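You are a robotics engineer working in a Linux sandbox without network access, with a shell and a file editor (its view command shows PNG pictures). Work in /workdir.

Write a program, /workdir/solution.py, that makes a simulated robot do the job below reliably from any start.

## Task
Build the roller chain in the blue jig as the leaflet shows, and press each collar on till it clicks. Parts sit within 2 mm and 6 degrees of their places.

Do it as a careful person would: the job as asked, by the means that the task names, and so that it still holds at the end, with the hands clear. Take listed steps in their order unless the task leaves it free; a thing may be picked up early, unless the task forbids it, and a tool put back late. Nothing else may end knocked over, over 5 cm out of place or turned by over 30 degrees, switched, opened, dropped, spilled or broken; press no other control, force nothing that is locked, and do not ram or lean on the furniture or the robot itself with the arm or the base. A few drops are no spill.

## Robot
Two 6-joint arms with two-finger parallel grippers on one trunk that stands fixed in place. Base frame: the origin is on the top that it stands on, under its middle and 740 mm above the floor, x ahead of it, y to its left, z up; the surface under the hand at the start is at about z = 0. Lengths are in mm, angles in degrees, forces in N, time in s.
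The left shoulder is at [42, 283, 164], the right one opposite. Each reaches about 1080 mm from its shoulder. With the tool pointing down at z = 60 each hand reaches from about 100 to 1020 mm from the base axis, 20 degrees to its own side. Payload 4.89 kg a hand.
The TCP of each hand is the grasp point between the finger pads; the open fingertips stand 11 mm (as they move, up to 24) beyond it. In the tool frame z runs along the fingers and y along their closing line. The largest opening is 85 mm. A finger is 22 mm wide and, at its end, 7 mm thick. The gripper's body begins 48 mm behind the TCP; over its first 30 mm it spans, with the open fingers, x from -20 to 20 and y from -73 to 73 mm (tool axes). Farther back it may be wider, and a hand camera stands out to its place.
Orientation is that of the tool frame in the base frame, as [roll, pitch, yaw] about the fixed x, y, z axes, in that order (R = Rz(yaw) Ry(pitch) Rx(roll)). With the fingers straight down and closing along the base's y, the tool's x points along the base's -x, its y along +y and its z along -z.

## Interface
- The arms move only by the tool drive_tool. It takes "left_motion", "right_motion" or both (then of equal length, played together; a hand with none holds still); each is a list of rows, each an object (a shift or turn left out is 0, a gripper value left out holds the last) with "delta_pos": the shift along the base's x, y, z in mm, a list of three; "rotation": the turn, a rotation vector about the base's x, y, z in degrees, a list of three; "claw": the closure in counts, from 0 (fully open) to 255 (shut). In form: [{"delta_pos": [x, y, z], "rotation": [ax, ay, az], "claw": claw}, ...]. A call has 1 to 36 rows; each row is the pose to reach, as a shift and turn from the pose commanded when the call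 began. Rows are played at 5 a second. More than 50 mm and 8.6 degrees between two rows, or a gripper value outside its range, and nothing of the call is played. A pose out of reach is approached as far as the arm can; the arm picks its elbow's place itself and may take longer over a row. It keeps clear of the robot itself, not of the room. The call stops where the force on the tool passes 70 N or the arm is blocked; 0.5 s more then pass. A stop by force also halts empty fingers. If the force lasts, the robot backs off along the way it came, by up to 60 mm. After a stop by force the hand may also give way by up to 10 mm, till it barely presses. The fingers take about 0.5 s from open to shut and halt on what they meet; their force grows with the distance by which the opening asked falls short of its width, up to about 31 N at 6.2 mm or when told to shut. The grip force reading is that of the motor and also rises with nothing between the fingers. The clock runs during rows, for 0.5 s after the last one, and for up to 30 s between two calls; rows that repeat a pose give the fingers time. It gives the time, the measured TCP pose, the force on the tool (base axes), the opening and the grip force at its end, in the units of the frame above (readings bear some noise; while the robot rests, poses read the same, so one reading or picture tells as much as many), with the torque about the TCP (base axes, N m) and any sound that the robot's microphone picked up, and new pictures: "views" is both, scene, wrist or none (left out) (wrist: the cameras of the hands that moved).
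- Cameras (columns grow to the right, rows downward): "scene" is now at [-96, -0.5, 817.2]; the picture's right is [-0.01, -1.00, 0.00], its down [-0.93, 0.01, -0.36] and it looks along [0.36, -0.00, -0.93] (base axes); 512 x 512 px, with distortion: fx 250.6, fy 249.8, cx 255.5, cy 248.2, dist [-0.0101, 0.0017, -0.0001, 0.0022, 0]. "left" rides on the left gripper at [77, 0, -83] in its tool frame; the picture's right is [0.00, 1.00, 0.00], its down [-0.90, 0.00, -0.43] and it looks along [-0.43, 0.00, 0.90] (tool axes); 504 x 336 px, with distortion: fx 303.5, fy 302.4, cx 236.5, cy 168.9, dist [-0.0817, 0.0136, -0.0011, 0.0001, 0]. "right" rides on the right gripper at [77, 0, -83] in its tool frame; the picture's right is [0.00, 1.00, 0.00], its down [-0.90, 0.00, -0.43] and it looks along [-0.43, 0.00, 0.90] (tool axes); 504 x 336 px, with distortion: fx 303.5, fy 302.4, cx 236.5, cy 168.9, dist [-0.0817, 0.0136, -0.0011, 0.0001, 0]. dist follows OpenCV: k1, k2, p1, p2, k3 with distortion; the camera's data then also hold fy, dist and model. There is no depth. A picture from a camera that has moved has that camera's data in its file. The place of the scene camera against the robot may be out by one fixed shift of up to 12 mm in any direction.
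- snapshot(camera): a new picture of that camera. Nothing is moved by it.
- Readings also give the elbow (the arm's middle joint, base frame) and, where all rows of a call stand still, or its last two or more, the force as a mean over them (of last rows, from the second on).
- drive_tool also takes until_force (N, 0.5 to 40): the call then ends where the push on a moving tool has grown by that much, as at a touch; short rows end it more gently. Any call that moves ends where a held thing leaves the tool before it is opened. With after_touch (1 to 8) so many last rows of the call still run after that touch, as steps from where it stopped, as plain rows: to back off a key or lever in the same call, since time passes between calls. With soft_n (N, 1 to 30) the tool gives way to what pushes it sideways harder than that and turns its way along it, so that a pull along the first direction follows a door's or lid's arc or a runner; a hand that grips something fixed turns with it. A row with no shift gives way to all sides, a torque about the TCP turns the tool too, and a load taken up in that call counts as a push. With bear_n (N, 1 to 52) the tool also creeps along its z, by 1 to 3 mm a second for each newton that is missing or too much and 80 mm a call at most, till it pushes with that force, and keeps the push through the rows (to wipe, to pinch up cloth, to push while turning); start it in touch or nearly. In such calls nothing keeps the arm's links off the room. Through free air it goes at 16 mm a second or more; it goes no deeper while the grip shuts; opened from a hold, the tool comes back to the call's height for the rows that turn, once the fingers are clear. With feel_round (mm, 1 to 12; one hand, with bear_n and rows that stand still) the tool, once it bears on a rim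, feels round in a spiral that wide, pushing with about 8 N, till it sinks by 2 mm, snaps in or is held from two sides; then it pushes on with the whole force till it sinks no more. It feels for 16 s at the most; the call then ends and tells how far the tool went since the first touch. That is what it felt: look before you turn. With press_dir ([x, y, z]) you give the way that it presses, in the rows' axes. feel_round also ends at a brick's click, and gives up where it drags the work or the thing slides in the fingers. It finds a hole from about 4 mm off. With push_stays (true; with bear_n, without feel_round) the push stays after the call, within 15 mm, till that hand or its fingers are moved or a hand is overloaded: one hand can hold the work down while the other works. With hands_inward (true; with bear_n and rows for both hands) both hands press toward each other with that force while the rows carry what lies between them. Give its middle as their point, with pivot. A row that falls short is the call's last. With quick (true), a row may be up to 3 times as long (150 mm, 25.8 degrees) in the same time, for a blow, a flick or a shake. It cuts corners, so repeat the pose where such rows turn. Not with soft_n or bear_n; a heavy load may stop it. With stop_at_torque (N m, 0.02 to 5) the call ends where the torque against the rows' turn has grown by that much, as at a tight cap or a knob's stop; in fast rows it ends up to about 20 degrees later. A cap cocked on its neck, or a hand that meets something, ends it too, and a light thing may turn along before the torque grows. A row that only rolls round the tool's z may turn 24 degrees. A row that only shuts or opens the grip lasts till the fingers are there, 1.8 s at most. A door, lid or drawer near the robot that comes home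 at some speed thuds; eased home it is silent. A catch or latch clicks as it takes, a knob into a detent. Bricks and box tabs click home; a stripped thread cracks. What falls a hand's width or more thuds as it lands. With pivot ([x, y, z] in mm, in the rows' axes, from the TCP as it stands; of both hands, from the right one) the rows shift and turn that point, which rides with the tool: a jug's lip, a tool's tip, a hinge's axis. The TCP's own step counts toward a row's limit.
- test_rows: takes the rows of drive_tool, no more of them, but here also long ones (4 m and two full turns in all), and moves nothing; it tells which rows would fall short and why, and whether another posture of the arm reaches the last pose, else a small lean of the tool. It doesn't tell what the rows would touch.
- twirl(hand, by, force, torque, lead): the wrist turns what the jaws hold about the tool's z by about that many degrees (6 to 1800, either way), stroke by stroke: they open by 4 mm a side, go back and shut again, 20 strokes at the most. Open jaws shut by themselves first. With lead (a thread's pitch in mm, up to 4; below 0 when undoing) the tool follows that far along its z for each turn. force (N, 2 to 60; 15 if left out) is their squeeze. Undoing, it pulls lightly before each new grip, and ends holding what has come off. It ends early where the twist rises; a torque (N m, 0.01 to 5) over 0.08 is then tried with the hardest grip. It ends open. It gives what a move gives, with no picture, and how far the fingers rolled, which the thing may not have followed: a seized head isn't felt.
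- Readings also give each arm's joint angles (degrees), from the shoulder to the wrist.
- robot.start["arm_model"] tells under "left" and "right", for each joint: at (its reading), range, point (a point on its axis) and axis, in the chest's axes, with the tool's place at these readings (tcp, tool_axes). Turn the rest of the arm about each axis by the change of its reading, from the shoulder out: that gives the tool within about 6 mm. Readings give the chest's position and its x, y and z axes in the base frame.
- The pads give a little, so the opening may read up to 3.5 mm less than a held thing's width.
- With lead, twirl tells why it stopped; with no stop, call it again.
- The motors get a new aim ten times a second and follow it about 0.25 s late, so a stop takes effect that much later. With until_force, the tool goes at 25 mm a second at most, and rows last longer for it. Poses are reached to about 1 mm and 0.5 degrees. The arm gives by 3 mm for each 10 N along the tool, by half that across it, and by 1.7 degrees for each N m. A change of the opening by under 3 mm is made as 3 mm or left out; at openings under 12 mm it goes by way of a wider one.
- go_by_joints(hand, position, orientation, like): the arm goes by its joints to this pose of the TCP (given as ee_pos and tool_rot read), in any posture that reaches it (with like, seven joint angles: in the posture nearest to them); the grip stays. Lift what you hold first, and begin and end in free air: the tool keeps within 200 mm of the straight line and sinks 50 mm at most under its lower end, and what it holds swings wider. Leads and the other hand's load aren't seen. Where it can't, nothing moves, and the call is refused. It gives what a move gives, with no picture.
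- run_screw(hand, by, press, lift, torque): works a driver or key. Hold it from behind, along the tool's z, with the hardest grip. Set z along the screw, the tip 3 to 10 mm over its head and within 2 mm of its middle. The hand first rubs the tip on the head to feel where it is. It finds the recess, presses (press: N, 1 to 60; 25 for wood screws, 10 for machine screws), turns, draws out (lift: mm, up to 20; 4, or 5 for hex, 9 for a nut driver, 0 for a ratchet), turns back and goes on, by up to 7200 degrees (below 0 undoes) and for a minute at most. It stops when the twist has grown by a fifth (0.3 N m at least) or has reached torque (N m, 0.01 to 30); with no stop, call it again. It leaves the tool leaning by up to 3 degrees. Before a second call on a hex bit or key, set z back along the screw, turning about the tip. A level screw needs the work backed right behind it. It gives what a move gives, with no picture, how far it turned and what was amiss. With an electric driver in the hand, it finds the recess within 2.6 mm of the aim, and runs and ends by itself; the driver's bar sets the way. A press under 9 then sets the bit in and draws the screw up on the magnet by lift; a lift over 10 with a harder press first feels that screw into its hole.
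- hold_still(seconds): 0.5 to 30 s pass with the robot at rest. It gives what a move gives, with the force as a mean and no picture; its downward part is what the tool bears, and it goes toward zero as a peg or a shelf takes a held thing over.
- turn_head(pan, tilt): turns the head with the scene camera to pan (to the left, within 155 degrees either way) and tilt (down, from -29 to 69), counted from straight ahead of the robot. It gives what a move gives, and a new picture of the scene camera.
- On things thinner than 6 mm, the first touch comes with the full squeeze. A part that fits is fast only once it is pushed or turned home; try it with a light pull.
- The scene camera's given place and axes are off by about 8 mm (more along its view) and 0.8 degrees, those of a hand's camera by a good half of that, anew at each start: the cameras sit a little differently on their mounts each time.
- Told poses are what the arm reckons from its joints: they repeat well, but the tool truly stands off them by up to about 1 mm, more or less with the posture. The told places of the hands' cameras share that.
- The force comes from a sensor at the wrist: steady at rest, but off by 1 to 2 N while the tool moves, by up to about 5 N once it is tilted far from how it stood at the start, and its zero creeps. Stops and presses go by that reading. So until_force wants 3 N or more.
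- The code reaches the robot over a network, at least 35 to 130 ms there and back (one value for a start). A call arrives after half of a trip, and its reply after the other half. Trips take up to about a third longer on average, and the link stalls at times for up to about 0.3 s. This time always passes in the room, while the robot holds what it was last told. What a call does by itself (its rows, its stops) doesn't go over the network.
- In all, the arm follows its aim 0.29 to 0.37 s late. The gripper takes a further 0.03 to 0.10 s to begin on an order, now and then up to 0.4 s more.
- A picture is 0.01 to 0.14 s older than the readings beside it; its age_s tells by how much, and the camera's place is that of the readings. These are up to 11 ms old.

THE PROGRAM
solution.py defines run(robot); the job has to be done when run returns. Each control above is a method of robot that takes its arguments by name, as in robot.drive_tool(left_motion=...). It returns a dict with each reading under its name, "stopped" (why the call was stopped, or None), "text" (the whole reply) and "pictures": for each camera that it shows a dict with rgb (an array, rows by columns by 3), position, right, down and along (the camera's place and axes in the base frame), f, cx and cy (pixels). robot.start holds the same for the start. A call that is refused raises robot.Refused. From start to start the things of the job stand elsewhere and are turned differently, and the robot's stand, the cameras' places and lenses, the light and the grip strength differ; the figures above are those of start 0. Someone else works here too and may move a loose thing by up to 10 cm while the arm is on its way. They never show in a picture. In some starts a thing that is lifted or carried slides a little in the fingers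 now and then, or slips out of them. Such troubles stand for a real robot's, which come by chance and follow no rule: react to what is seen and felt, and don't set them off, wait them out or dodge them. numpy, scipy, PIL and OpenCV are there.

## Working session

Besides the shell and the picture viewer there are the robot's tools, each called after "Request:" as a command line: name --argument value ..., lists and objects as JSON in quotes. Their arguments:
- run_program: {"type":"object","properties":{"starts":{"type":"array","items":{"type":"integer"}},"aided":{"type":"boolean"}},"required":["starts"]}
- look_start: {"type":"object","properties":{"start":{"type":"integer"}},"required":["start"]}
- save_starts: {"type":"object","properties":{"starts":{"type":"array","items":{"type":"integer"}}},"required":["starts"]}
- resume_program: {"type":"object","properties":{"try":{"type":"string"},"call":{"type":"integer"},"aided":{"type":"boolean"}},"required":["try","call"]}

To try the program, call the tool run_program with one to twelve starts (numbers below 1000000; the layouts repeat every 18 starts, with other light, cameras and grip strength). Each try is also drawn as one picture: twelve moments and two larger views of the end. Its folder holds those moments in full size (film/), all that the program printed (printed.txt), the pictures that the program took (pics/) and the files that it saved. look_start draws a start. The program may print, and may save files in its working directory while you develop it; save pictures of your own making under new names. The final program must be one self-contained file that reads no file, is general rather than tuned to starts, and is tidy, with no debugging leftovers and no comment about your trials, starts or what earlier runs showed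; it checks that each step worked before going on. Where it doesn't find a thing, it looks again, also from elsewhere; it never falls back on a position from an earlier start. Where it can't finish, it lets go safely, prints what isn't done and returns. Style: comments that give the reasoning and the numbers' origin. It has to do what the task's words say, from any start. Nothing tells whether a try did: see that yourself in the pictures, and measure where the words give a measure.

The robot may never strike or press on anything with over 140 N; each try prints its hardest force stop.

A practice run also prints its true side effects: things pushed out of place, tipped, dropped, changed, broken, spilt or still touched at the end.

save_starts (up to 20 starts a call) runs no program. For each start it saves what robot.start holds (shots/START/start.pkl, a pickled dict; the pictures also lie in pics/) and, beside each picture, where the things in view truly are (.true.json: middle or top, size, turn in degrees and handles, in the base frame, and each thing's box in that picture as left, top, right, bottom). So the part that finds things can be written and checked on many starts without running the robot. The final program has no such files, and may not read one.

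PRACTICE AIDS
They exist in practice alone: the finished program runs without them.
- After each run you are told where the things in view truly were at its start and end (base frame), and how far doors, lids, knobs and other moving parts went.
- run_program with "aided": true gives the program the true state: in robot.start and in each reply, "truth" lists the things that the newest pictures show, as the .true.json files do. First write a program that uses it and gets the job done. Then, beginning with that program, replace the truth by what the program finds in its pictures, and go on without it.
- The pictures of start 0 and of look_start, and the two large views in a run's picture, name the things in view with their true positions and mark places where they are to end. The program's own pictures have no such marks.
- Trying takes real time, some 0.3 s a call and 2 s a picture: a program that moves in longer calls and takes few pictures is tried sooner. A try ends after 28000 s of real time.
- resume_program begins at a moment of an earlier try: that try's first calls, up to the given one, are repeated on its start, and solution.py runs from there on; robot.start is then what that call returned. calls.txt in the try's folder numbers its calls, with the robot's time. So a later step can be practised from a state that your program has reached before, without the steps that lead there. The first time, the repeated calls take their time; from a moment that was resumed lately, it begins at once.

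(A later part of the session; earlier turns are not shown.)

View /workdir/runs/002_start0/film.png

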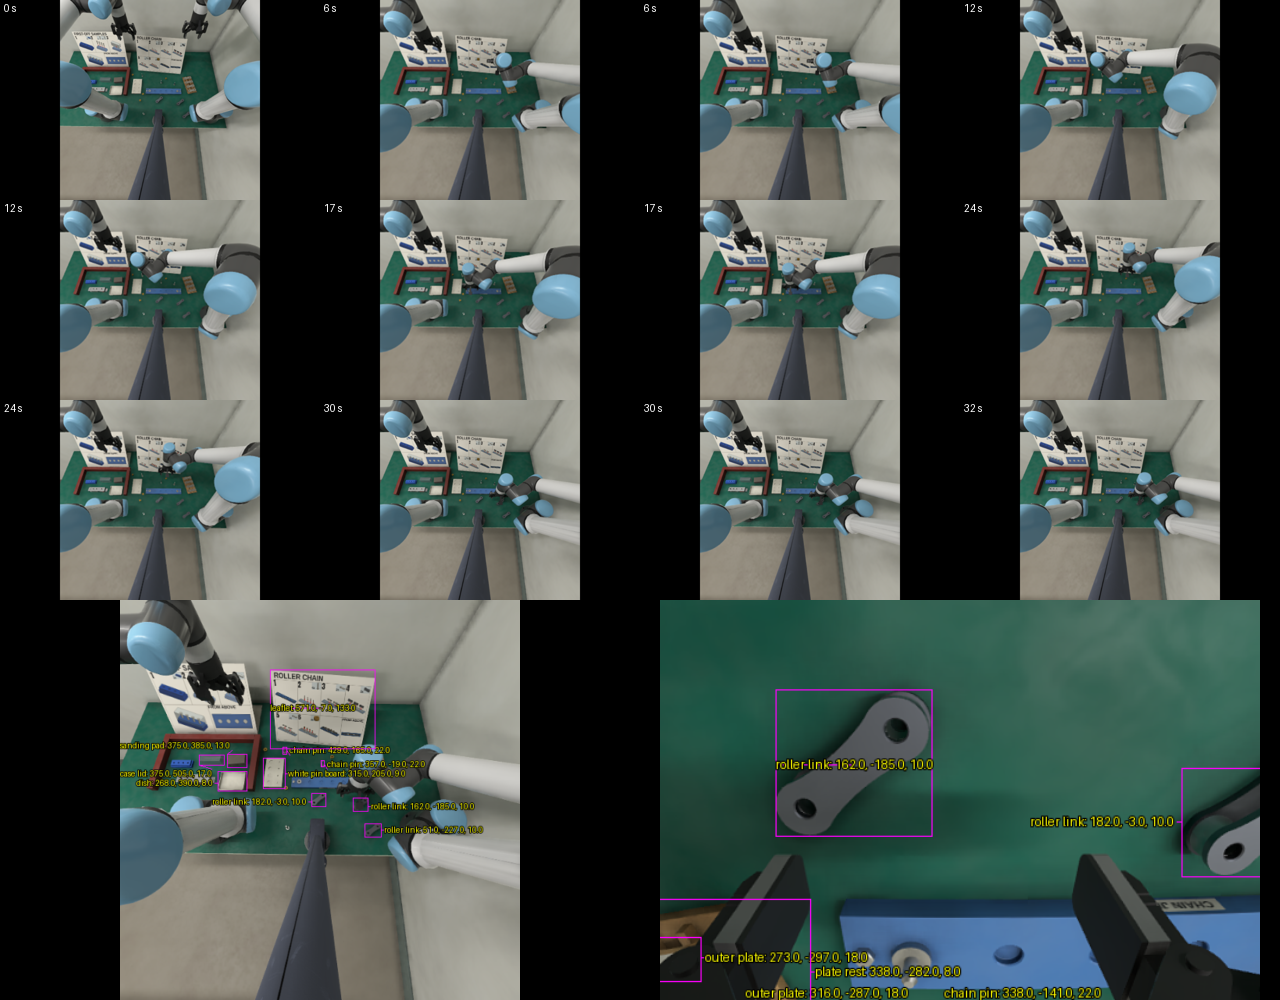

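```bash
cd /workdir; cat > mont.py <<'EOF'
import sys
from PIL import Image, ImageDraw
def mont(files,out,cols=2,scale=1.5,rot=False):
    ims=[Image.open(f).convert('RGB') for f in files]
    if rot: ims=[i.rotate(180) for i in ims]
    w=int(max(i.width for i in ims)*scale); h=int(max(i.height for i in ims)*scale)
    rows=(len(ims)+cols-1)//cols
    W=Image.new('RGB',(w*cols,h*rows))
    for k,i in enumerate(ims):
        W.paste(i.resize((int(i.width*scale),int(i.height*scale)),Image.BICUBIC),((k%cols)*w,(k//cols)*h))
        ImageDraw.Draw(W).text(((k%cols)*w+3,(k//cols)*h+3),files[k].split('/')[-1],fill=(255,255,0))
    W.save(out)
if __name__=='__main__':
    out=sys.argv[1]; cols=int(sys.argv[2]); sc=float(sys.argv[3]); rot=sys.argv[4]=='r'
    mont(sys.argv[5:],out,cols,sc,rot)
EOF
P=runs/002_start0/pics; python3 mont.py v/a.png 2 1.9 r $P/008_right.png $P/006_right.png $P/009_right.png $P/004_right.png $P/011_right.png $P/007_right.png;  python3 mont.py v/b.png 2 1.9 r $P/012_right.png $P/013_right.png $P/014_right.png $P/016_right.png $P/017_right.png $P/018_right.png
```

```text
(no output)
```

View /workdir/v/a.png

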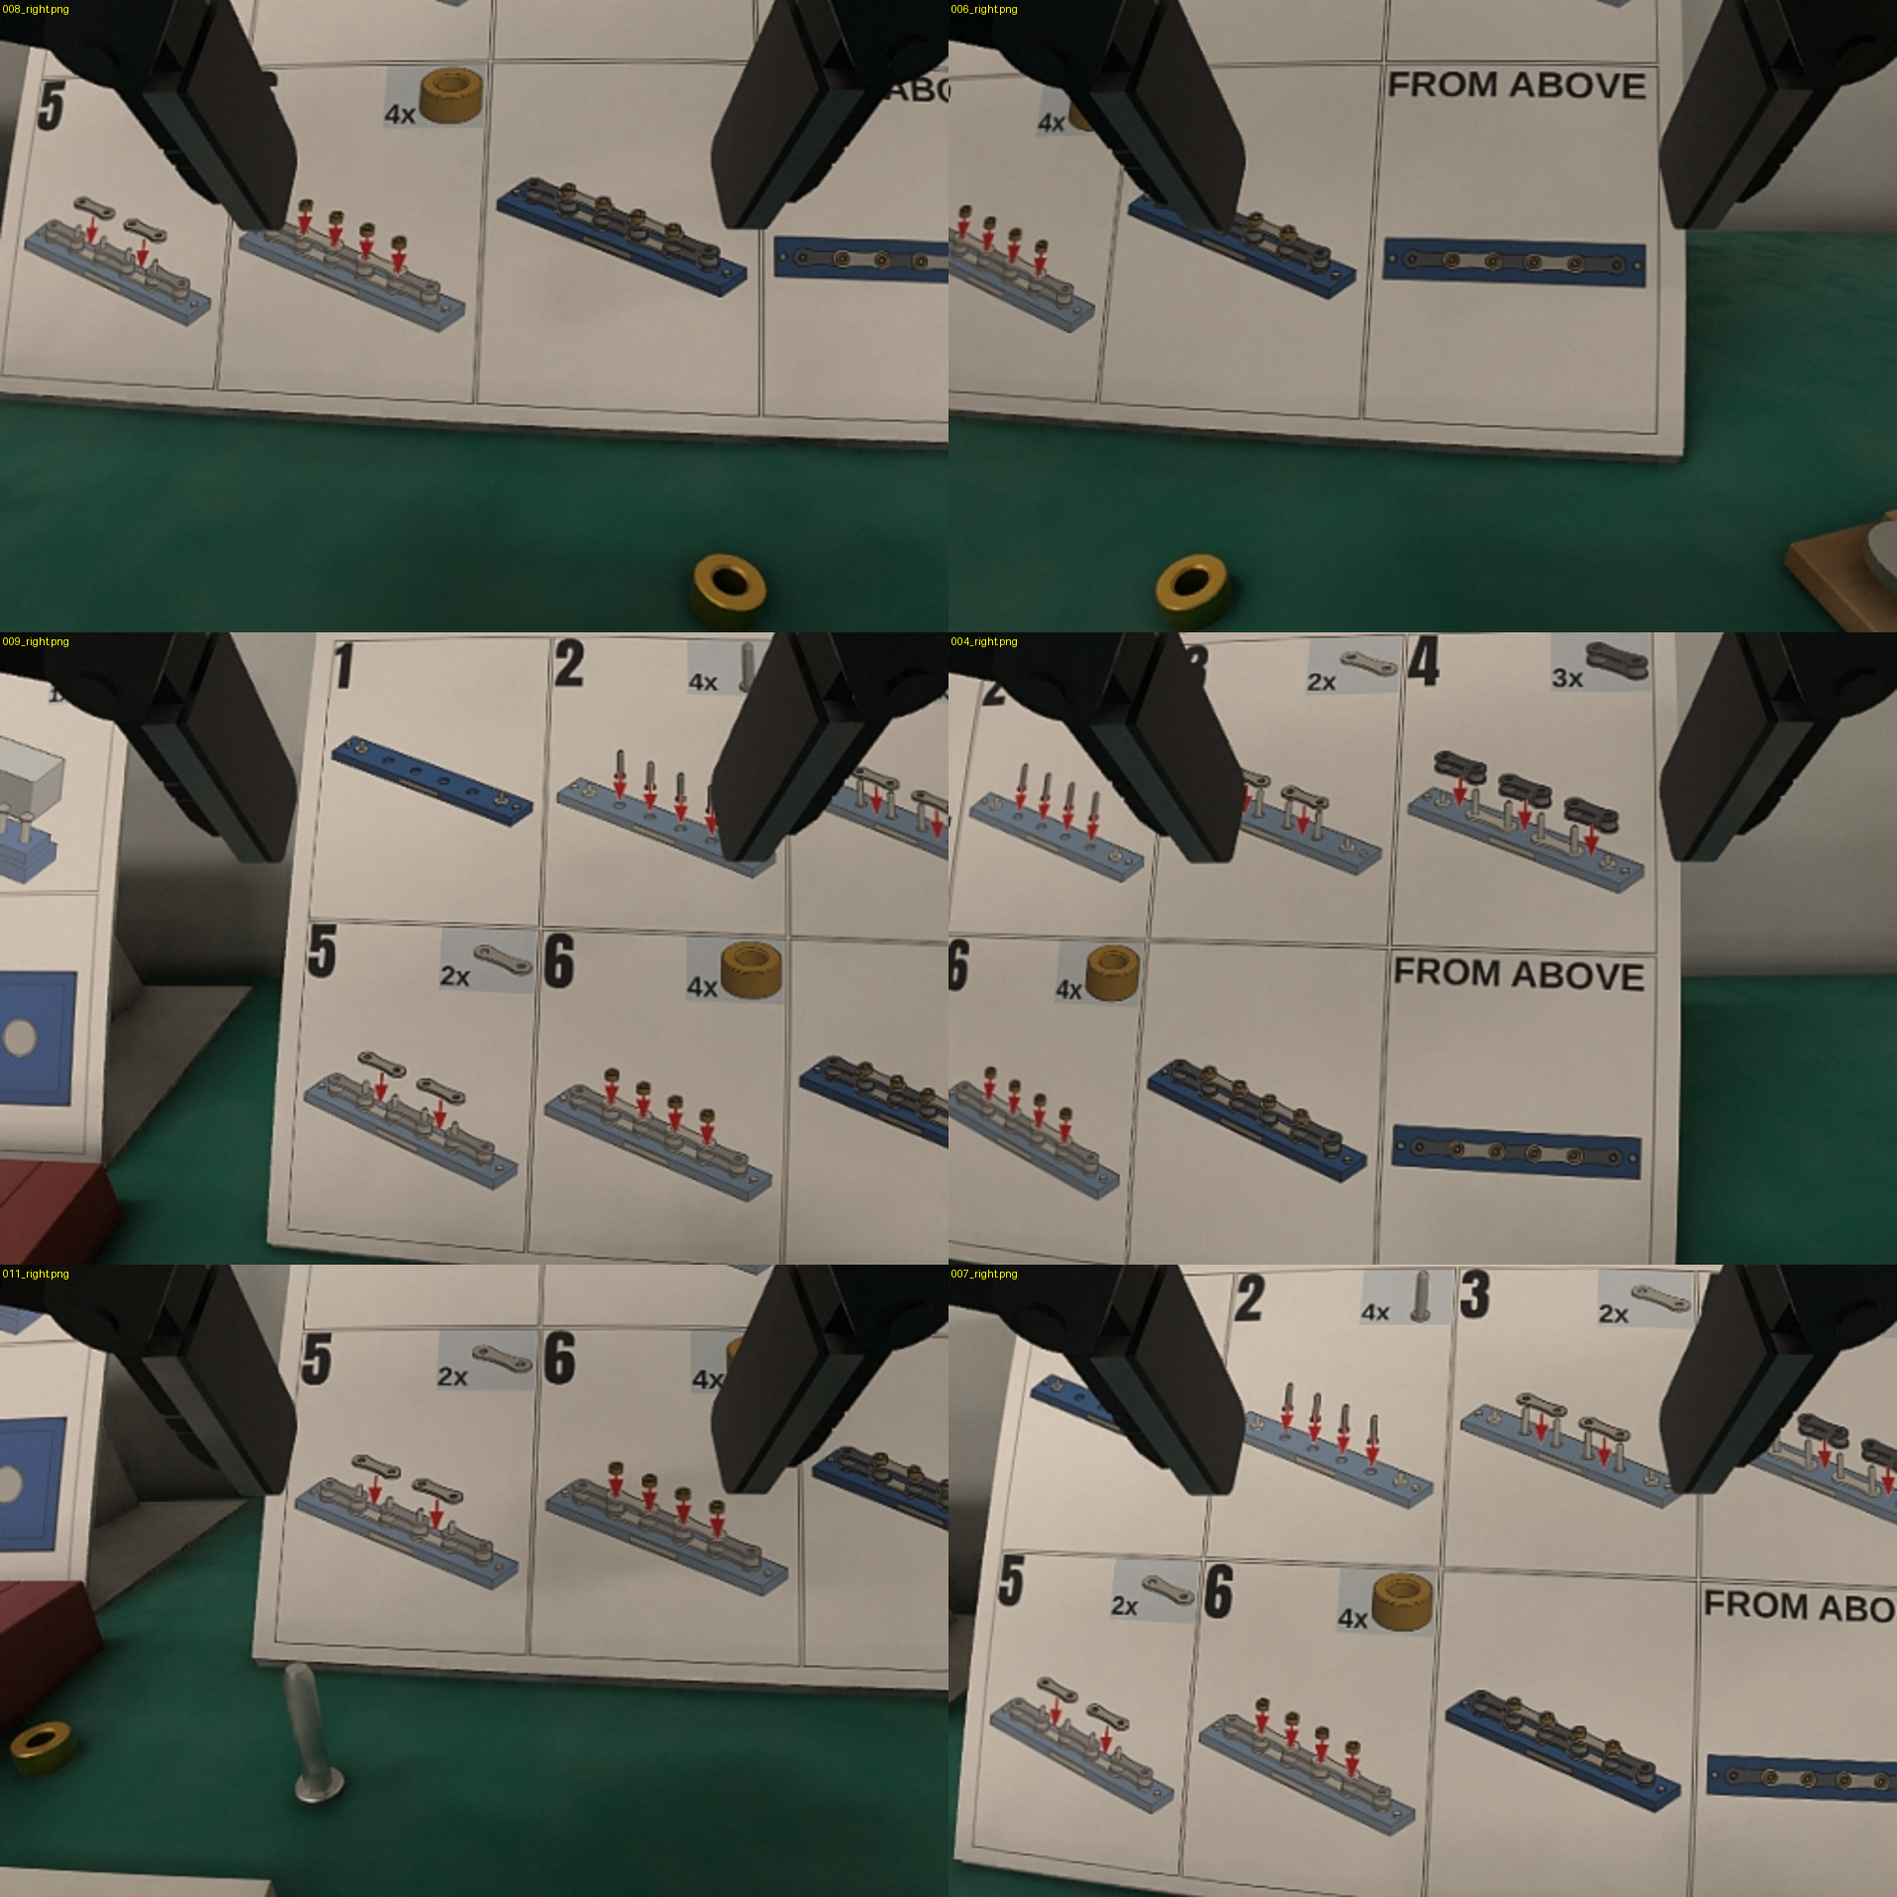

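View /workdir/v/b.png

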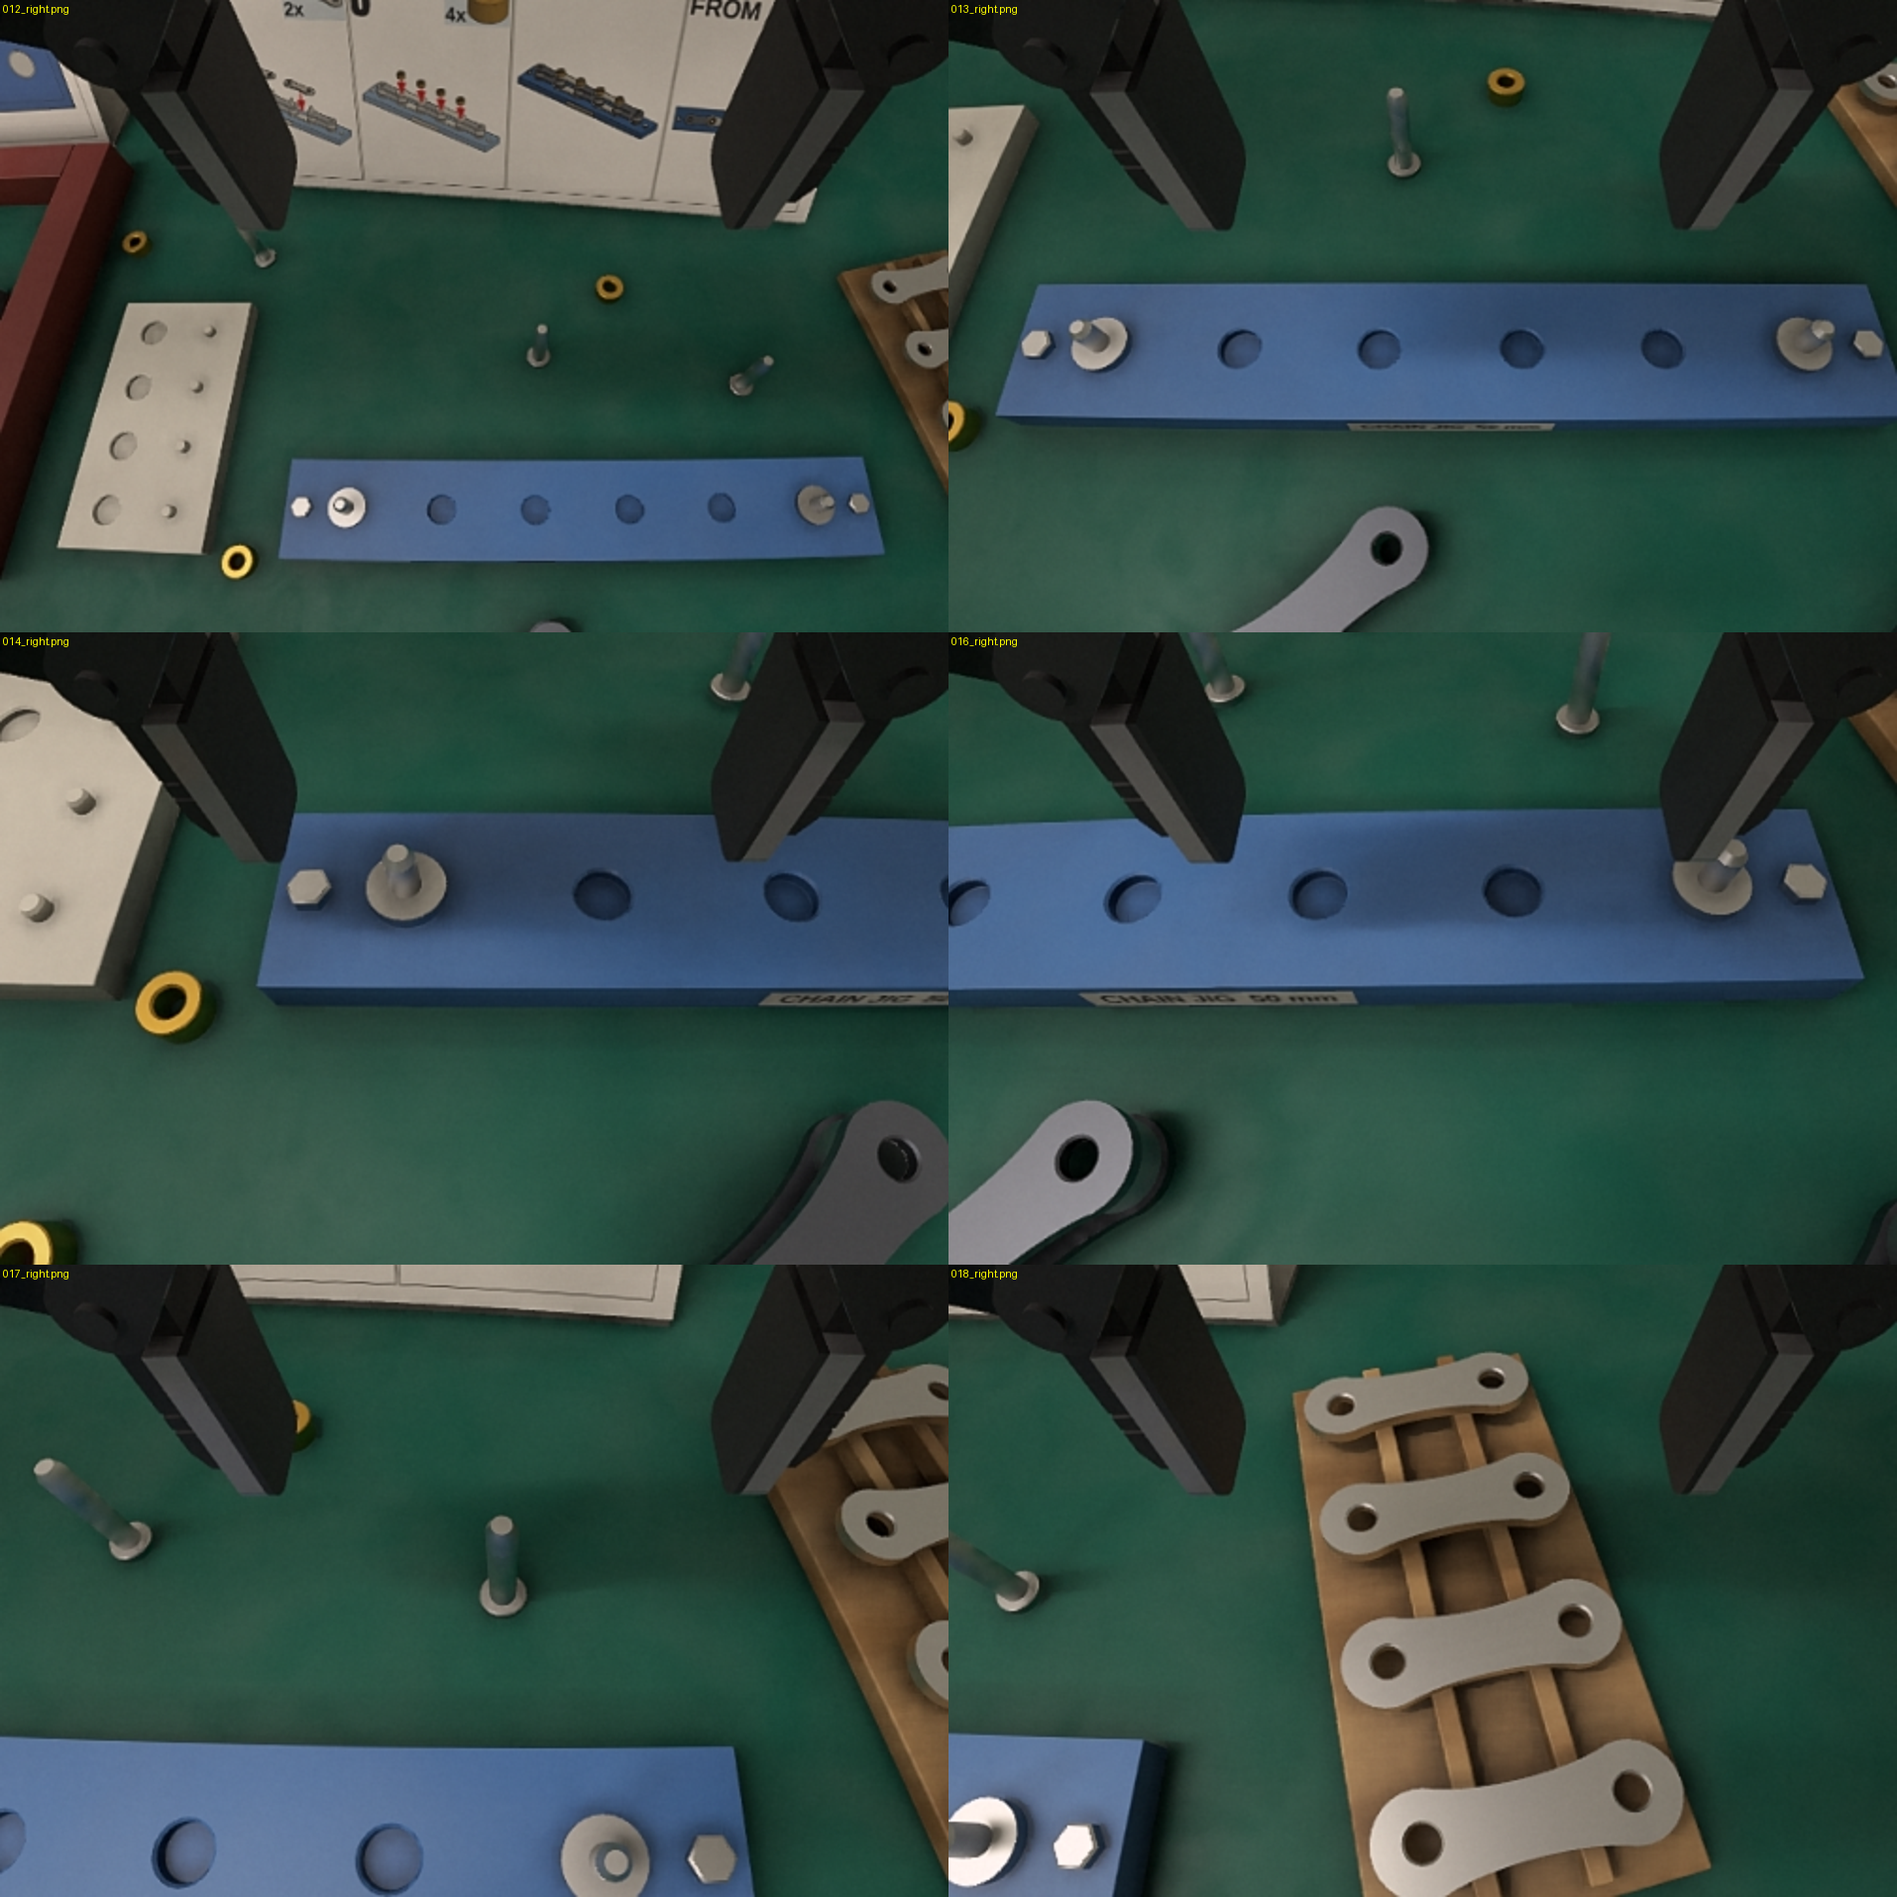

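```bash
cd /workdir; cat > lib0.py <<'EOF'
import numpy as np, cv2, json, pickle
from PIL import Image
def load(path):
    d=json.load(open(path+'.json'))
    d={k:(np.array(v) if isinstance(v,list) else v) for k,v in d.items()}
    d['rgb']=np.array(Image.open(path+'.png').convert('RGB'))
    return d
def proj(c,P):
    R=np.array([c['right'],c['down'],c['along']])
    q=(np.asarray(P,float)-c['position'])@R.T
    x=q[...,0]/q[...,2]; y=q[...,1]/q[...,2]
    k1,k2,p1,p2,k3=c['dist']; r2=x*x+y*y; g=1+k1*r2+k2*r2*r2+k3*r2**3
    return np.stack([c['f']*(x*g+2*p1*x*y+p2*(r2+2*x*x))+c['cx'],c['fy']*(y*g+p1*(r2+2*y*y)+2*p2*x*y)+c['cy']],-1)
def top(c,x0,x1,y0,y1,z,res):
    X,Y=np.meshgrid(np.arange(x1,x0,-res),np.arange(y1,y0,-res),indexing='ij')
    uv=proj(c,np.stack([X,Y,0*X+z],-1)).astype(np.float32)
    return cv2.remap(c['rgb'],uv[...,0],uv[...,1],cv2.INTER_CUBIC)
EOF
python3 -c "
from lib0 import *
ims=[]
for s in range(18):
    c=pickle.load(open(f'shots/{s}/start.pkl','rb'))['pictures']['scene']
    t=top(c,-150,900,-900,900,0,5).astype(float)
    g=(t[...,1]>1.3*t[...,0])&(t[...,1]>1.02*t[...,2])
    ys=900-5*np.arange(g.shape[1]); xs=900-5*np.arange(g.shape[0])
    print(s, 'ymin',ys[np.nonzero(g.sum(0)>8)[0].max()], 'x range',xs[np.nonzero(g.sum(1)>8)[0].min()],xs[np.nonzero(g.sum(1)>8)[0].max()], end=' ')
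    b=(t[...,2]>1.6*t[...,0])&(t[...,2]>1.25*t[...,1])
    b[:, :int((900-200)/5)]=0
    n,l,st,ce=cv2.connectedComponentsWithStats(b.astype(np.uint8))
    k=1+np.argmax(st[1:,4]); print('jig',900-5*ce[k][::-1].round(), [pickle.load(open(f'shots/{s}/start.pkl','rb'))['pictures'][h][k] for h in ('left',) for k in ('f','cx','cy','dist')])
"
cat > solution.py <<'EOF'
import numpy as np, cv2, pickle
from scipy.spatial.transform import Rotation as Rot
def R_of(rpy): return Rot.from_euler('xyz', rpy, degrees=True)
DOWN = R_of([180,0,180])
rz=lambda a: Rot.from_euler('z',a,degrees=True)
ry=lambda a: Rot.from_euler('y',a,degrees=True)
rx=lambda a: Rot.from_euler('x',a,degrees=True)
class Bot:
    def __init__(s, robot):
        s.r=robot; s.last=robot.start; s.cmd={h:s.pose(h) for h in('left','right')}; s.n=0
    def pose(s,h): return np.array(s.last[h+'_ee_pos']), R_of(s.last[h+'_tool_rot'])
    def move(s,h,p,R=None,claw=None,step=40,hold=0,tag=None,**kw):
        p0,R0=s.cmd[h]
        if R is None: R=R0
        p=np.array(p,float)
        d=p-p0; rv=(R*R0.inv()).as_rotvec(degrees=True)
        n=int(max(1,np.ceil(np.linalg.norm(d)/step),np.ceil(np.linalg.norm(rv)/8)))
        rows=[dict(delta_pos=list(d*min(i+1,n)/n),rotation=list(rv*min(i+1,n)/n)) for i in range(n+hold)]
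        if claw is not None:
            for r in rows: r['claw']=claw
        s.last=L=s.r.drive_tool(**{h+'_motion':rows},**kw)
        s.cmd[h]=s.pose(h) if L['stopped'] else (p,R)
        print(h,np.round(p,1),'->',np.round(s.pose(h)[0]-p,1),np.round((s.pose(h)[1]*R.inv()).as_rotvec(degrees=True),2),L[h+'_wrist_force'],L[h+'_width'],L[h+'_grip_force'],L['stopped'])
        if tag: pickle.dump(L,open(f'{tag}.pkl','wb'))
        return s.last
def run(robot):
    b=Bot(robot)
    b.move('left',[400,400,340])
    b.move('right',[380,-218,350])
    b.move('right',[280,-40,150])
    for i in range(3): b.move('right',[280,-40,150])
    for i in range(5): b.move('right',[280+0.2*(i+1),-40,150])
    for i in range(5): b.move('right',[281,-40-0.2*(i+1),150])
    k=0
    for h in ('right','left'):
        for yaw,z in ((0,150),(0,70),(60,100),(120,100),(-60,100),(-120,100),(0,100)):
            if h=='left': yaw=-yaw
            b.move(h,[270,-40,z],rz(yaw)*DOWN,hold=3,views='wrist',tag=f'cal{k}'); k+=1
        b.move(h,[270,-40,100],ry(25)*DOWN,hold=3,views='wrist',tag=f'cal{k}'); k+=1
        b.move(h,[270,-40,100],ry(-25)*DOWN,hold=3,views='wrist',tag=f'cal{k}'); k+=1
        b.move(h,[270,-40,100],rx(25)*DOWN,hold=3,views='wrist',tag=f'cal{k}'); k+=1
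        b.move(h,[270,-40,100],rx(-25)*DOWN,hold=3,views='wrist',tag=f'cal{k}'); k+=1
        b.move(h,[380,70,100],DOWN)
        for claw in (0,100,160,200,230,255):
            b.move(h,[380,70,35],claw=claw,hold=4,views='wrist',tag=f'fing_{h}{claw}')
            r=b.move(h,[380,70,5],step=2,until_force=4)
            print('touch',r[h+'_ee_pos'])
            b.move(h,b.cmd[h][0],hold=2)
        print(r['text'])
        b.move(h,[380,70,150],claw=0)
        b.move(h,[400,400 if h=='left' else -350,300])
EOF
```

```text
0 ymin -545 x range 765 -45 jig [280. -40.] [303.5, 236.5, 168.9, array([-0.0817,  0.0136, -0.0011,  0.0001,  0.    ])]
1 ymin -545 x range 745 -50 jig [270. -50.] [303.5, 236.5, 168.9, array([-0.0817,  0.0136, -0.0011,  0.0001,  0.    ])]
2 ymin -540 x range 765 -35 jig [280. -35.] [303.5, 236.5, 168.9, array([-0.0817,  0.0136, -0.0011,  0.0001,  0.    ])]
3 ymin -635 x range 780 -50 jig [ 270. -130.] [303.5, 236.5, 168.9, array([-0.0817,  0.0136, -0.0011,  0.0001,  0.    ])]
4 ymin -545 x range 750 -40 jig [275. -45.] [303.5, 236.5, 168.9, array([-0.0817,  0.0136, -0.0011,  0.0001,  0.    ])]
5 ymin -635 x range 765 -30 jig [ 285. -135.] [303.5, 236.5, 168.9, array([-0.0817,  0.0136, -0.0011,  0.0001,  0.    ])]
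6 ymin -605 x range 780 -45 jig [280. -95.] [303.5, 236.5, 168.9, array([-0.0817,  0.0136, -0.0011,  0.0001,  0.    ])]
7 ymin -550 x range 770 -40 jig [280. -45.] [303.5, 236.5, 168.9, array([-0.0817,  0.0136, -0.0011,  0.0001,  0.    ])]
8 ymin -560 x range 760 -60 jig [265. -40.] [303.5, 236.5, 168.9, array([-0.0817,  0.0136, -0.0011,  0.0001,  0.    ])]
9 ymin -530 x range 760 -30 jig [285. -40.] [303.5, 236.5, 168.9, array([-0.0817,  0.0136, -0.0011,  0.0001,  0.    ])]
10 ymin -655 x range 750 -50 jig [ 270. -150.] [303.5, 236.5, 168.9, array([-0.0817,  0.0136, -0.0011,  0.0001,  0.    ])]
11 ymin -730 x range 735 -55 jig [ 260. -230.] [303.5, 236.5, 168.9, array([-0.0817,  0.0136, -0.0011,  0.0001,  0.    ])]
12 ymin -590 x range 735 -60 jig [260. -90.] [303.5, 236.5, 168.9, array([-0.0817,  0.0136, -0.0011,  0.0001,  0.    ])]
13 ymin -550 x range 700 -100 jig [215. -45.] [303.5, 236.5, 168.9, array([-0.0817,  0.0136, -0.0011,  0.0001,  0.    ])]
14 ymin -560 x range 760 -45 jig [275. -45.] [303.5, 236.5, 168.9, array([-0.0817,  0.0136, -0.0011,  0.0001,  0.    ])]
15 ymin -575 x range 745 -60 jig [260. -70.] [303.5, 236.5, 168.9, array([-0.0817,  0.0136, -0.0011,  0.0001,  0.    ])]
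16 ymin -555 x range 740 -65 jig [255. -45.] [303.5, 236.5, 168.9, array([-0.0817,  0.0136, -0.0011,  0.0001,  0.    ])]
17 ymin -545 x range 755 -40 jig [275. -45.] [303.5, 236.5, 168.9, array([-0.0817,  0.0136, -0.0011,  0.0001,  0.    ])]
```

Request:
run_program --starts '[0]'

```text
start 0: the program ran to its end; ended at 157 s after 80 calls; force stops 0; side effects: none; picture: runs/003_start0/film.png
truly, at the start (base frame, mm): outer plate middle [273.0, -297.0, 18.0], turned -77.0 degrees; chain pin middle [357.0, -19.0, 22.0], turned -155.0 degrees; outer plate middle [316.0, -287.0, 18.0], turned -77.0 degrees; chain pin middle [429.0, 165.0, 22.0], turned 30.0 degrees; outer plate middle [359.0, -277.0, 18.0], turned -77.0 degrees; chain pin middle [338.0, -141.0, 22.0], turned 100.0 degrees; outer plate middle [402.0, -267.0, 18.0], turned -77.0 degrees; roller link middle [162.0, -185.0, 10.0], turned -51.0 degrees; roller link middle [182.0, -3.0, 10.0], turned -48.0 degrees; roller link middle [51.0, -227.0, 10.0], turned -54.0 degrees; collar middle [402.0, -65.0, 5.0], turned -98.0 degrees; collar middle [440.0, 259.0, 5.0], turned 131.0 degrees; leaflet middle [571.0, -7.0, 133.0], turned -95.0 degrees; white pin board middle [315.0, 205.0, 9.0], turned -90.0 degrees; sanding pad middle [375.0, 385.0, 13.0]; plate rest middle [338.0, -282.0, 8.0], turned -77.0 degrees
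truly, at the end (base frame, mm): outer plate middle [273.0, -297.0, 18.0], turned -77.0 degrees; chain pin middle [357.0, -19.0, 22.0], turned -155.0 degrees; outer plate middle [316.0, -287.0, 18.0], turned -77.0 degrees; chain pin middle [429.0, 165.0, 22.0], turned 30.0 degrees; outer plate middle [359.0, -277.0, 18.0], turned -77.0 degrees; chain pin middle [338.0, -141.0, 22.0], turned 100.0 degrees; outer plate middle [402.0, -267.0, 18.0], turned -77.0 degrees; roller link middle [162.0, -185.0, 10.0], turned -51.0 degrees; roller link middle [182.0, -3.0, 10.0], turned -48.0 degrees; roller link middle [51.0, -227.0, 10.0], turned -54.0 degrees; collar middle [402.0, -65.0, 5.0], turned -98.0 degrees; sanding pad middle [375.0, 385.0, 13.0]; case lid middle [375.0, 505.0, 17.0], turned -90.0 degrees; plate rest middle [338.0, -282.0, 8.0], turned -77.0 degrees; dish middle [268.0, 390.0, 8.0], turned -90.0 degrees; leaflet middle [629.0, 520.0, 133.0], turned -90.0 degrees
> [0. 0. 0.] [-0.  -0.1 -0. ] [-0.1, -0.4, -0.3] 31.5 0.1 None
left [380.  70.  35.] -> [-0.1 -0.4  0.3] [-0.  -0.1 -0. ] [-0.1, -0.4, -0.8] 18.4 0.0 None
left [380.  70.   5.] -> [ 0.2 -0.9 19.1] [-0.  -0.1 -0. ] [0.5, -0.3, 0.1] 18.4 0.1 stopped in row 8 (left hand): the force on the tool changed by as much as was asked; the commanded pose now lies on the row's line, as far along as the tool got
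touch [380.2, 69.1, 24.1]
left [380.2  69.1  24.1] -> [-0.1  0.   0. ] [0. 0. 0.] [0.8, -0.2, 0.2] 18.4 0.0 None
left [380.  70.  35.] -> [-0.3  0.4 -0.1] [0. 0. 0.] [0.0, -0.1, -0.6] 9.1 0.0 None
left [380.  70.   5.] -> [ 0.3  0.1 19.1] [0. 0. 0.] [-0.4, -0.5, 0.2] 9.1 0.1 stopped in row 7 (left hand): the force on the tool changed by as much as was asked; the commanded pose now lies on the row's line, as far along as the tool got
touch [380.3, 70.1, 24.1]
left [380.3  70.1  24.1] -> [0.  0.1 0. ] [0. 0. 0.] [-0.4, -0.4, 0.1] 9.1 0.0 None
left [380.  70.  35.] -> [0.  0.5 0.1] [0. 0. 0.] [-0.7, -0.6, -0.5] 0.0 23.8 None
left [380.  70.   5.] -> [ 0.2  0.1 19.1] [0. 0. 0.] [-0.3, 0.6, 0.5] 0.0 24.0 stopped in row 8 (left hand): the force on the tool changed by as much as was asked; the commanded pose now lies on the row's line, as far along as the tool got
touch [380.2, 70.1, 24.1]
left [380.2  70.1  24.1] -> [0.  0.1 0. ] [0. 0. 0.] [-0.1, 0.8, -0.1] 0.0 24.1 None
time: 151.4
left_ee_pos: [380.2, 70.1, 24.1]
left_tool_rot: [-180.0, 0.0, 179.8]
left_wrist_force: [-0.3, 0.6, 0.5]
left_wrist_torque: [-0.12, -0.03, 0.0]
left_width: 0.0
left_grip_force: 24.0
left_joint angles: [31.1, 15.3, 0.0, 126.4, 141.7, 90.0, 30.9]
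left_elbow: [153.1, 356.0, 574.2]
right_ee_pos: [400.0, -350.1, 300.4]
right_tool_rot: [179.9, 0.2, -180.0]
right_wrist_force: [0.1, -0.1, 0.1]
right_wrist_torque: [0.01, 0.03, 0.01]
right_width: 85.1
right_grip_force: 0.1
right_joint angles: [-11.2, -24.0, 0.0, 115.5, 91.6, 89.8, -11.2]
right_elbow: [-107.8, -379.8, 552.0]
left joints allow a turn about the tool's z of: [200.0, -140.0]
chest position: [0.0, -0.2, 164.0]
chest axes: [[1.0, 0.0, 0.0], [0.0, 1.0, 0.0], [0.0, 0.0, 1.0]]
head pan, tilt: [-0.5, 68.8]
stopped in row 8 (left hand): the force on the tool changed by as much as was asked; the commanded pose now lies on the row's line, as far along as the tool got
left [380.  70. 150.] -> [-1.1  0.7 -0.1] [-0.2 -0.2 -0. ] [0.2, -0.4, -0.9] 85.1 0.2 None
left [400. 400. 300.] -> [-1.   0.3 -0.3] [-0.3 -0.2 -0. ] [-0.6, -0.6, -0.4] 85.1 0.2 None
```

```bash
cd /workdir/runs/003_start0; grep -v '^touch' printed.txt | cut -c1-125 | sed -n 1,43p; ls | head -60 | tr '\n' ' '
```

```text
left [400. 400. 340.] -> [-0.6 -0.5 -0.7] [-0.2 -0.2 -0. ] [0.1, -0.5, -0.2] 85.1 0.0 None
right [ 380. -218.  350.] -> [-0.6 -0.4  0.1] [ 0.  -0.2 -0. ] [-0.1, 0.1, -0.1] 85.1 0.0 None
right [280. -40. 150.] -> [-0.3  0.3 -0.7] [-0.2 -0.   0. ] [0.2, 0.1, -0.2] 85.1 0.1 None
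right [280. -40. 150.] -> [ 0.   0.1 -0.5] [ 0.  0. -0.] [0.0, 0.0, 0.2] 85.1 0.1 None
right [280. -40. 150.] -> [ 0.   0.1 -0.5] [ 0.  0. -0.] [0.4, -0.1, 0.0] 85.1 0.0 None
right [280. -40. 150.] -> [ 0.   0.1 -0.5] [ 0.  0. -0.] [0.4, 0.0, 0.4] 85.1 0.0 None
right [280.2 -40.  150. ] -> [-0.2  0.1 -0.5] [ 0.  0. -0.] [0.0, 0.1, 0.1] 85.1 0.1 None
right [280.4 -40.  150. ] -> [-0.4  0.1 -0.5] [ 0.  0. -0.] [0.2, -0.2, 0.1] 85.1 0.0 None
right [280.6 -40.  150. ] -> [ 0.3  0.  -0.4] [ 0.  0. -0.] [0.0, -0.1, 0.0] 85.1 0.0 None
right [280.8 -40.  150. ] -> [ 0.1  0.  -0.5] [ 0.  0. -0.] [0.1, -0.5, 0.0] 85.1 0.1 None
right [281. -40. 150.] -> [-0.1  0.  -0.5] [ 0.  0. -0.] [0.0, -0.2, 0.1] 85.1 0.1 None
right [281.  -40.2 150. ] -> [-0.1  0.2 -0.5] [ 0.  0. -0.] [0.0, -0.3, 0.1] 85.1 0.1 None
right [281.  -40.4 150. ] -> [-0.1  0.4 -0.4] [ 0.  0. -0.] [-0.2, -0.1, 0.0] 85.1 0.1 None
right [281.  -40.6 150. ] -> [-0.1  0.6 -0.4] [ 0.  0. -0.] [-0.1, -0.2, 0.1] 85.1 0.1 None
right [281.  -40.8 150. ] -> [ 0.  -0.1 -0.5] [ 0.  0. -0.] [0.1, -0.2, 0.1] 85.1 0.1 None
right [281. -41. 150.] -> [ 0.   0.1 -0.5] [ 0.  0. -0.] [0.2, -0.1, 0.0] 85.1 0.1 None
right [270. -40. 150.] -> [0.2 0.  0.3] [0. 0. 0.] [0.5, -0.2, -0.1] 85.1 0.0 None
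right [270. -40.  70.] -> [-0.2 -0.7  0.2] [0. 0. 0.] [0.0, 0.1, 0.3] 85.1 0.0 None
right [270. -40. 100.] -> [ 0.  -0.5  0.2] [ 0.22 -0.01 -0.1 ] [-0.2, -0.4, -0.1] 85.1 0.0 None
right [270. -40. 100.] -> [ 0.  -0.3  0.1] [ 0.15 -0.26  0.  ] [0.5, 0.1, 0.2] 85.1 0.1 None
right [270. -40. 100.] -> [ 0.2 -0.3 -0.3] [ 0.05 -0.09 -0.1 ] [0.3, 0.1, 0.0] 85.1 0.0 None
right [270. -40. 100.] -> [ 0.2 -0.3 -0.2] [-0.05 -0.09  0.1 ] [0.3, 0.1, 0.0] 85.1 0.0 None
right [270. -40. 100.] -> [ 0.  -0.2  0. ] [ 0.2 -0.1 -0.1] [0.3, -0.1, -0.1] 85.1 0.0 None
right [270. -40. 100.] -> [ 0.5 -0.1 -0.2] [ 0.18 -0.1  -0.08] [-0.2, 0.1, 0.0] 85.1 0.1 None
right [270. -40. 100.] -> [-0.1  0.4 -0.3] [-0.09 -0.1  -0.14] [-0.2, -0.3, 0.7] 85.1 0.1 None
right [270. -40. 100.] -> [0.3 0.1 0.1] [-0.1 -0.1 -0. ] [0.7, -0.4, 0.7] 85.1 0.1 None
right [270. -40. 100.] -> [-0.2  0.2  0.1] [-0.  -0.1 -0. ] [-1.3, -0.3, -0.4] 85.1 0.1 None
right [380.  70. 100.] -> [0.1 0.3 0.2] [-0.2  0.1  0. ] [0.3, -0.3, 0.2] 85.1 0.0 None
right [380.  70.  35.] -> [-0.2 -0.3  0.3] [-0. -0.  0.] [-0.2, -0.3, 0.4] 85.1 0.1 None
right [380.  70.   5.] -> [-0.1  0.   6. ] [-0. -0.  0.] [0.0, -0.3, 1.0] 85.1 0.1 stopped in row 15 (right hand): the force 
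right [379.9  70.   11. ] -> [0.  0.1 0. ] [0. 0. 0.] [0.0, -0.4, 0.5] 85.1 0.2 None
right [380.  70.  35.] -> [ 0.1  0.3 -0.2] [0. 0. 0.] [0.1, -0.1, -0.1] 52.1 0.1 None
right [380.  70.   5.] -> [ 0.2  0.5 15.7] [0. 0. 0.] [0.2, -0.3, 0.8] 52.1 0.0 stopped in row 9 (right hand): the force on t
right [380.2  70.5  20.7] -> [0. 0. 0.] [0. 0. 0.] [0.5, -0.4, 0.6] 52.1 0.0 None
right [380.  70.  35.] -> [ 0.  -0.6 -0.5] [0. 0. 0.] [0.2, -0.3, 0.2] 31.9 0.1 None
right [380.  70.   5.] -> [ 0.1 -0.4 18.5] [0. 0. 0.] [-0.1, -0.4, 0.8] 31.9 0.0 stopped in row 8 (right hand): the force on 
right [380.1  69.6  23.5] -> [0. 0. 0.] [0. 0. 0.] [0.0, -0.2, 0.6] 31.9 0.0 None
right [380.  70.  35.] -> [-0.1 -0.5 -0.4] [0. 0. 0.] [0.0, -0.4, -0.4] 18.1 0.0 None
right [380.  70.   5.] -> [-0.1 -0.5 19.5] [0. 0. 0.] [0.1, -0.5, 0.9] 18.1 0.0 stopped in row 8 (right hand): the force on t
right [379.9  69.5  24.5] -> [0.  0.1 0. ] [0. 0. 0.] [0.1, -0.2, 0.7] 18.1 0.0 None
right [380.  70.  35.] -> [-0.5  0.4 -0.1] [0. 0. 0.] [0.0, -0.2, 0.3] 8.0 0.0 None
right [380.  70.   5.] -> [-0.2  0.7 19.5] [0. 0. 0.] [0.3, -0.1, 0.5] 8.0 0.0 stopped in row 7 (right hand): the force on th
right [379.8  70.7  24.5] -> [0. 0. 0.] [0. 0. 0.] [0.4, 0.0, 0.6] 8.0 0.1 None
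cal0.pkl cal1.pkl cal10.pkl cal11.pkl cal12.pkl cal13.pkl cal14.pkl cal15.pkl cal16.pkl cal17.pkl cal18.pkl cal19.pkl cal2.pkl cal20.pkl cal21.pkl cal3.pkl cal4.pkl cal5.pkl cal6.pkl cal7.pkl cal8.pkl cal9.pkl calls.txt film film.png fing_left0.pkl fing_left100.pkl fing_left160.pkl fing_left200.pkl fing_left230.pkl fing_left255.pkl fing_right0.pkl fing_right100.pkl fing_right160.pkl fing_right200.pkl fing_right230.pkl fing_right255.pkl pics printed.txt solution.py 
```

```bash
cd /workdir; python3 -c "
from lib0 import *
ims=[]
for k in (1,2,3,4,5,7,9,12,14):
    L=pickle.load(open(f'runs/003_start0/cal{k}.pkl','rb'))
    c=list(L['pictures'].values())[0]
    ims.append(c['rgb'])
W=np.vstack([np.hstack(ims[i*3:i*3+3]) for i in range(3)])
Image.fromarray(W).save('v/a.png')
"
```

```text
(no output)
```

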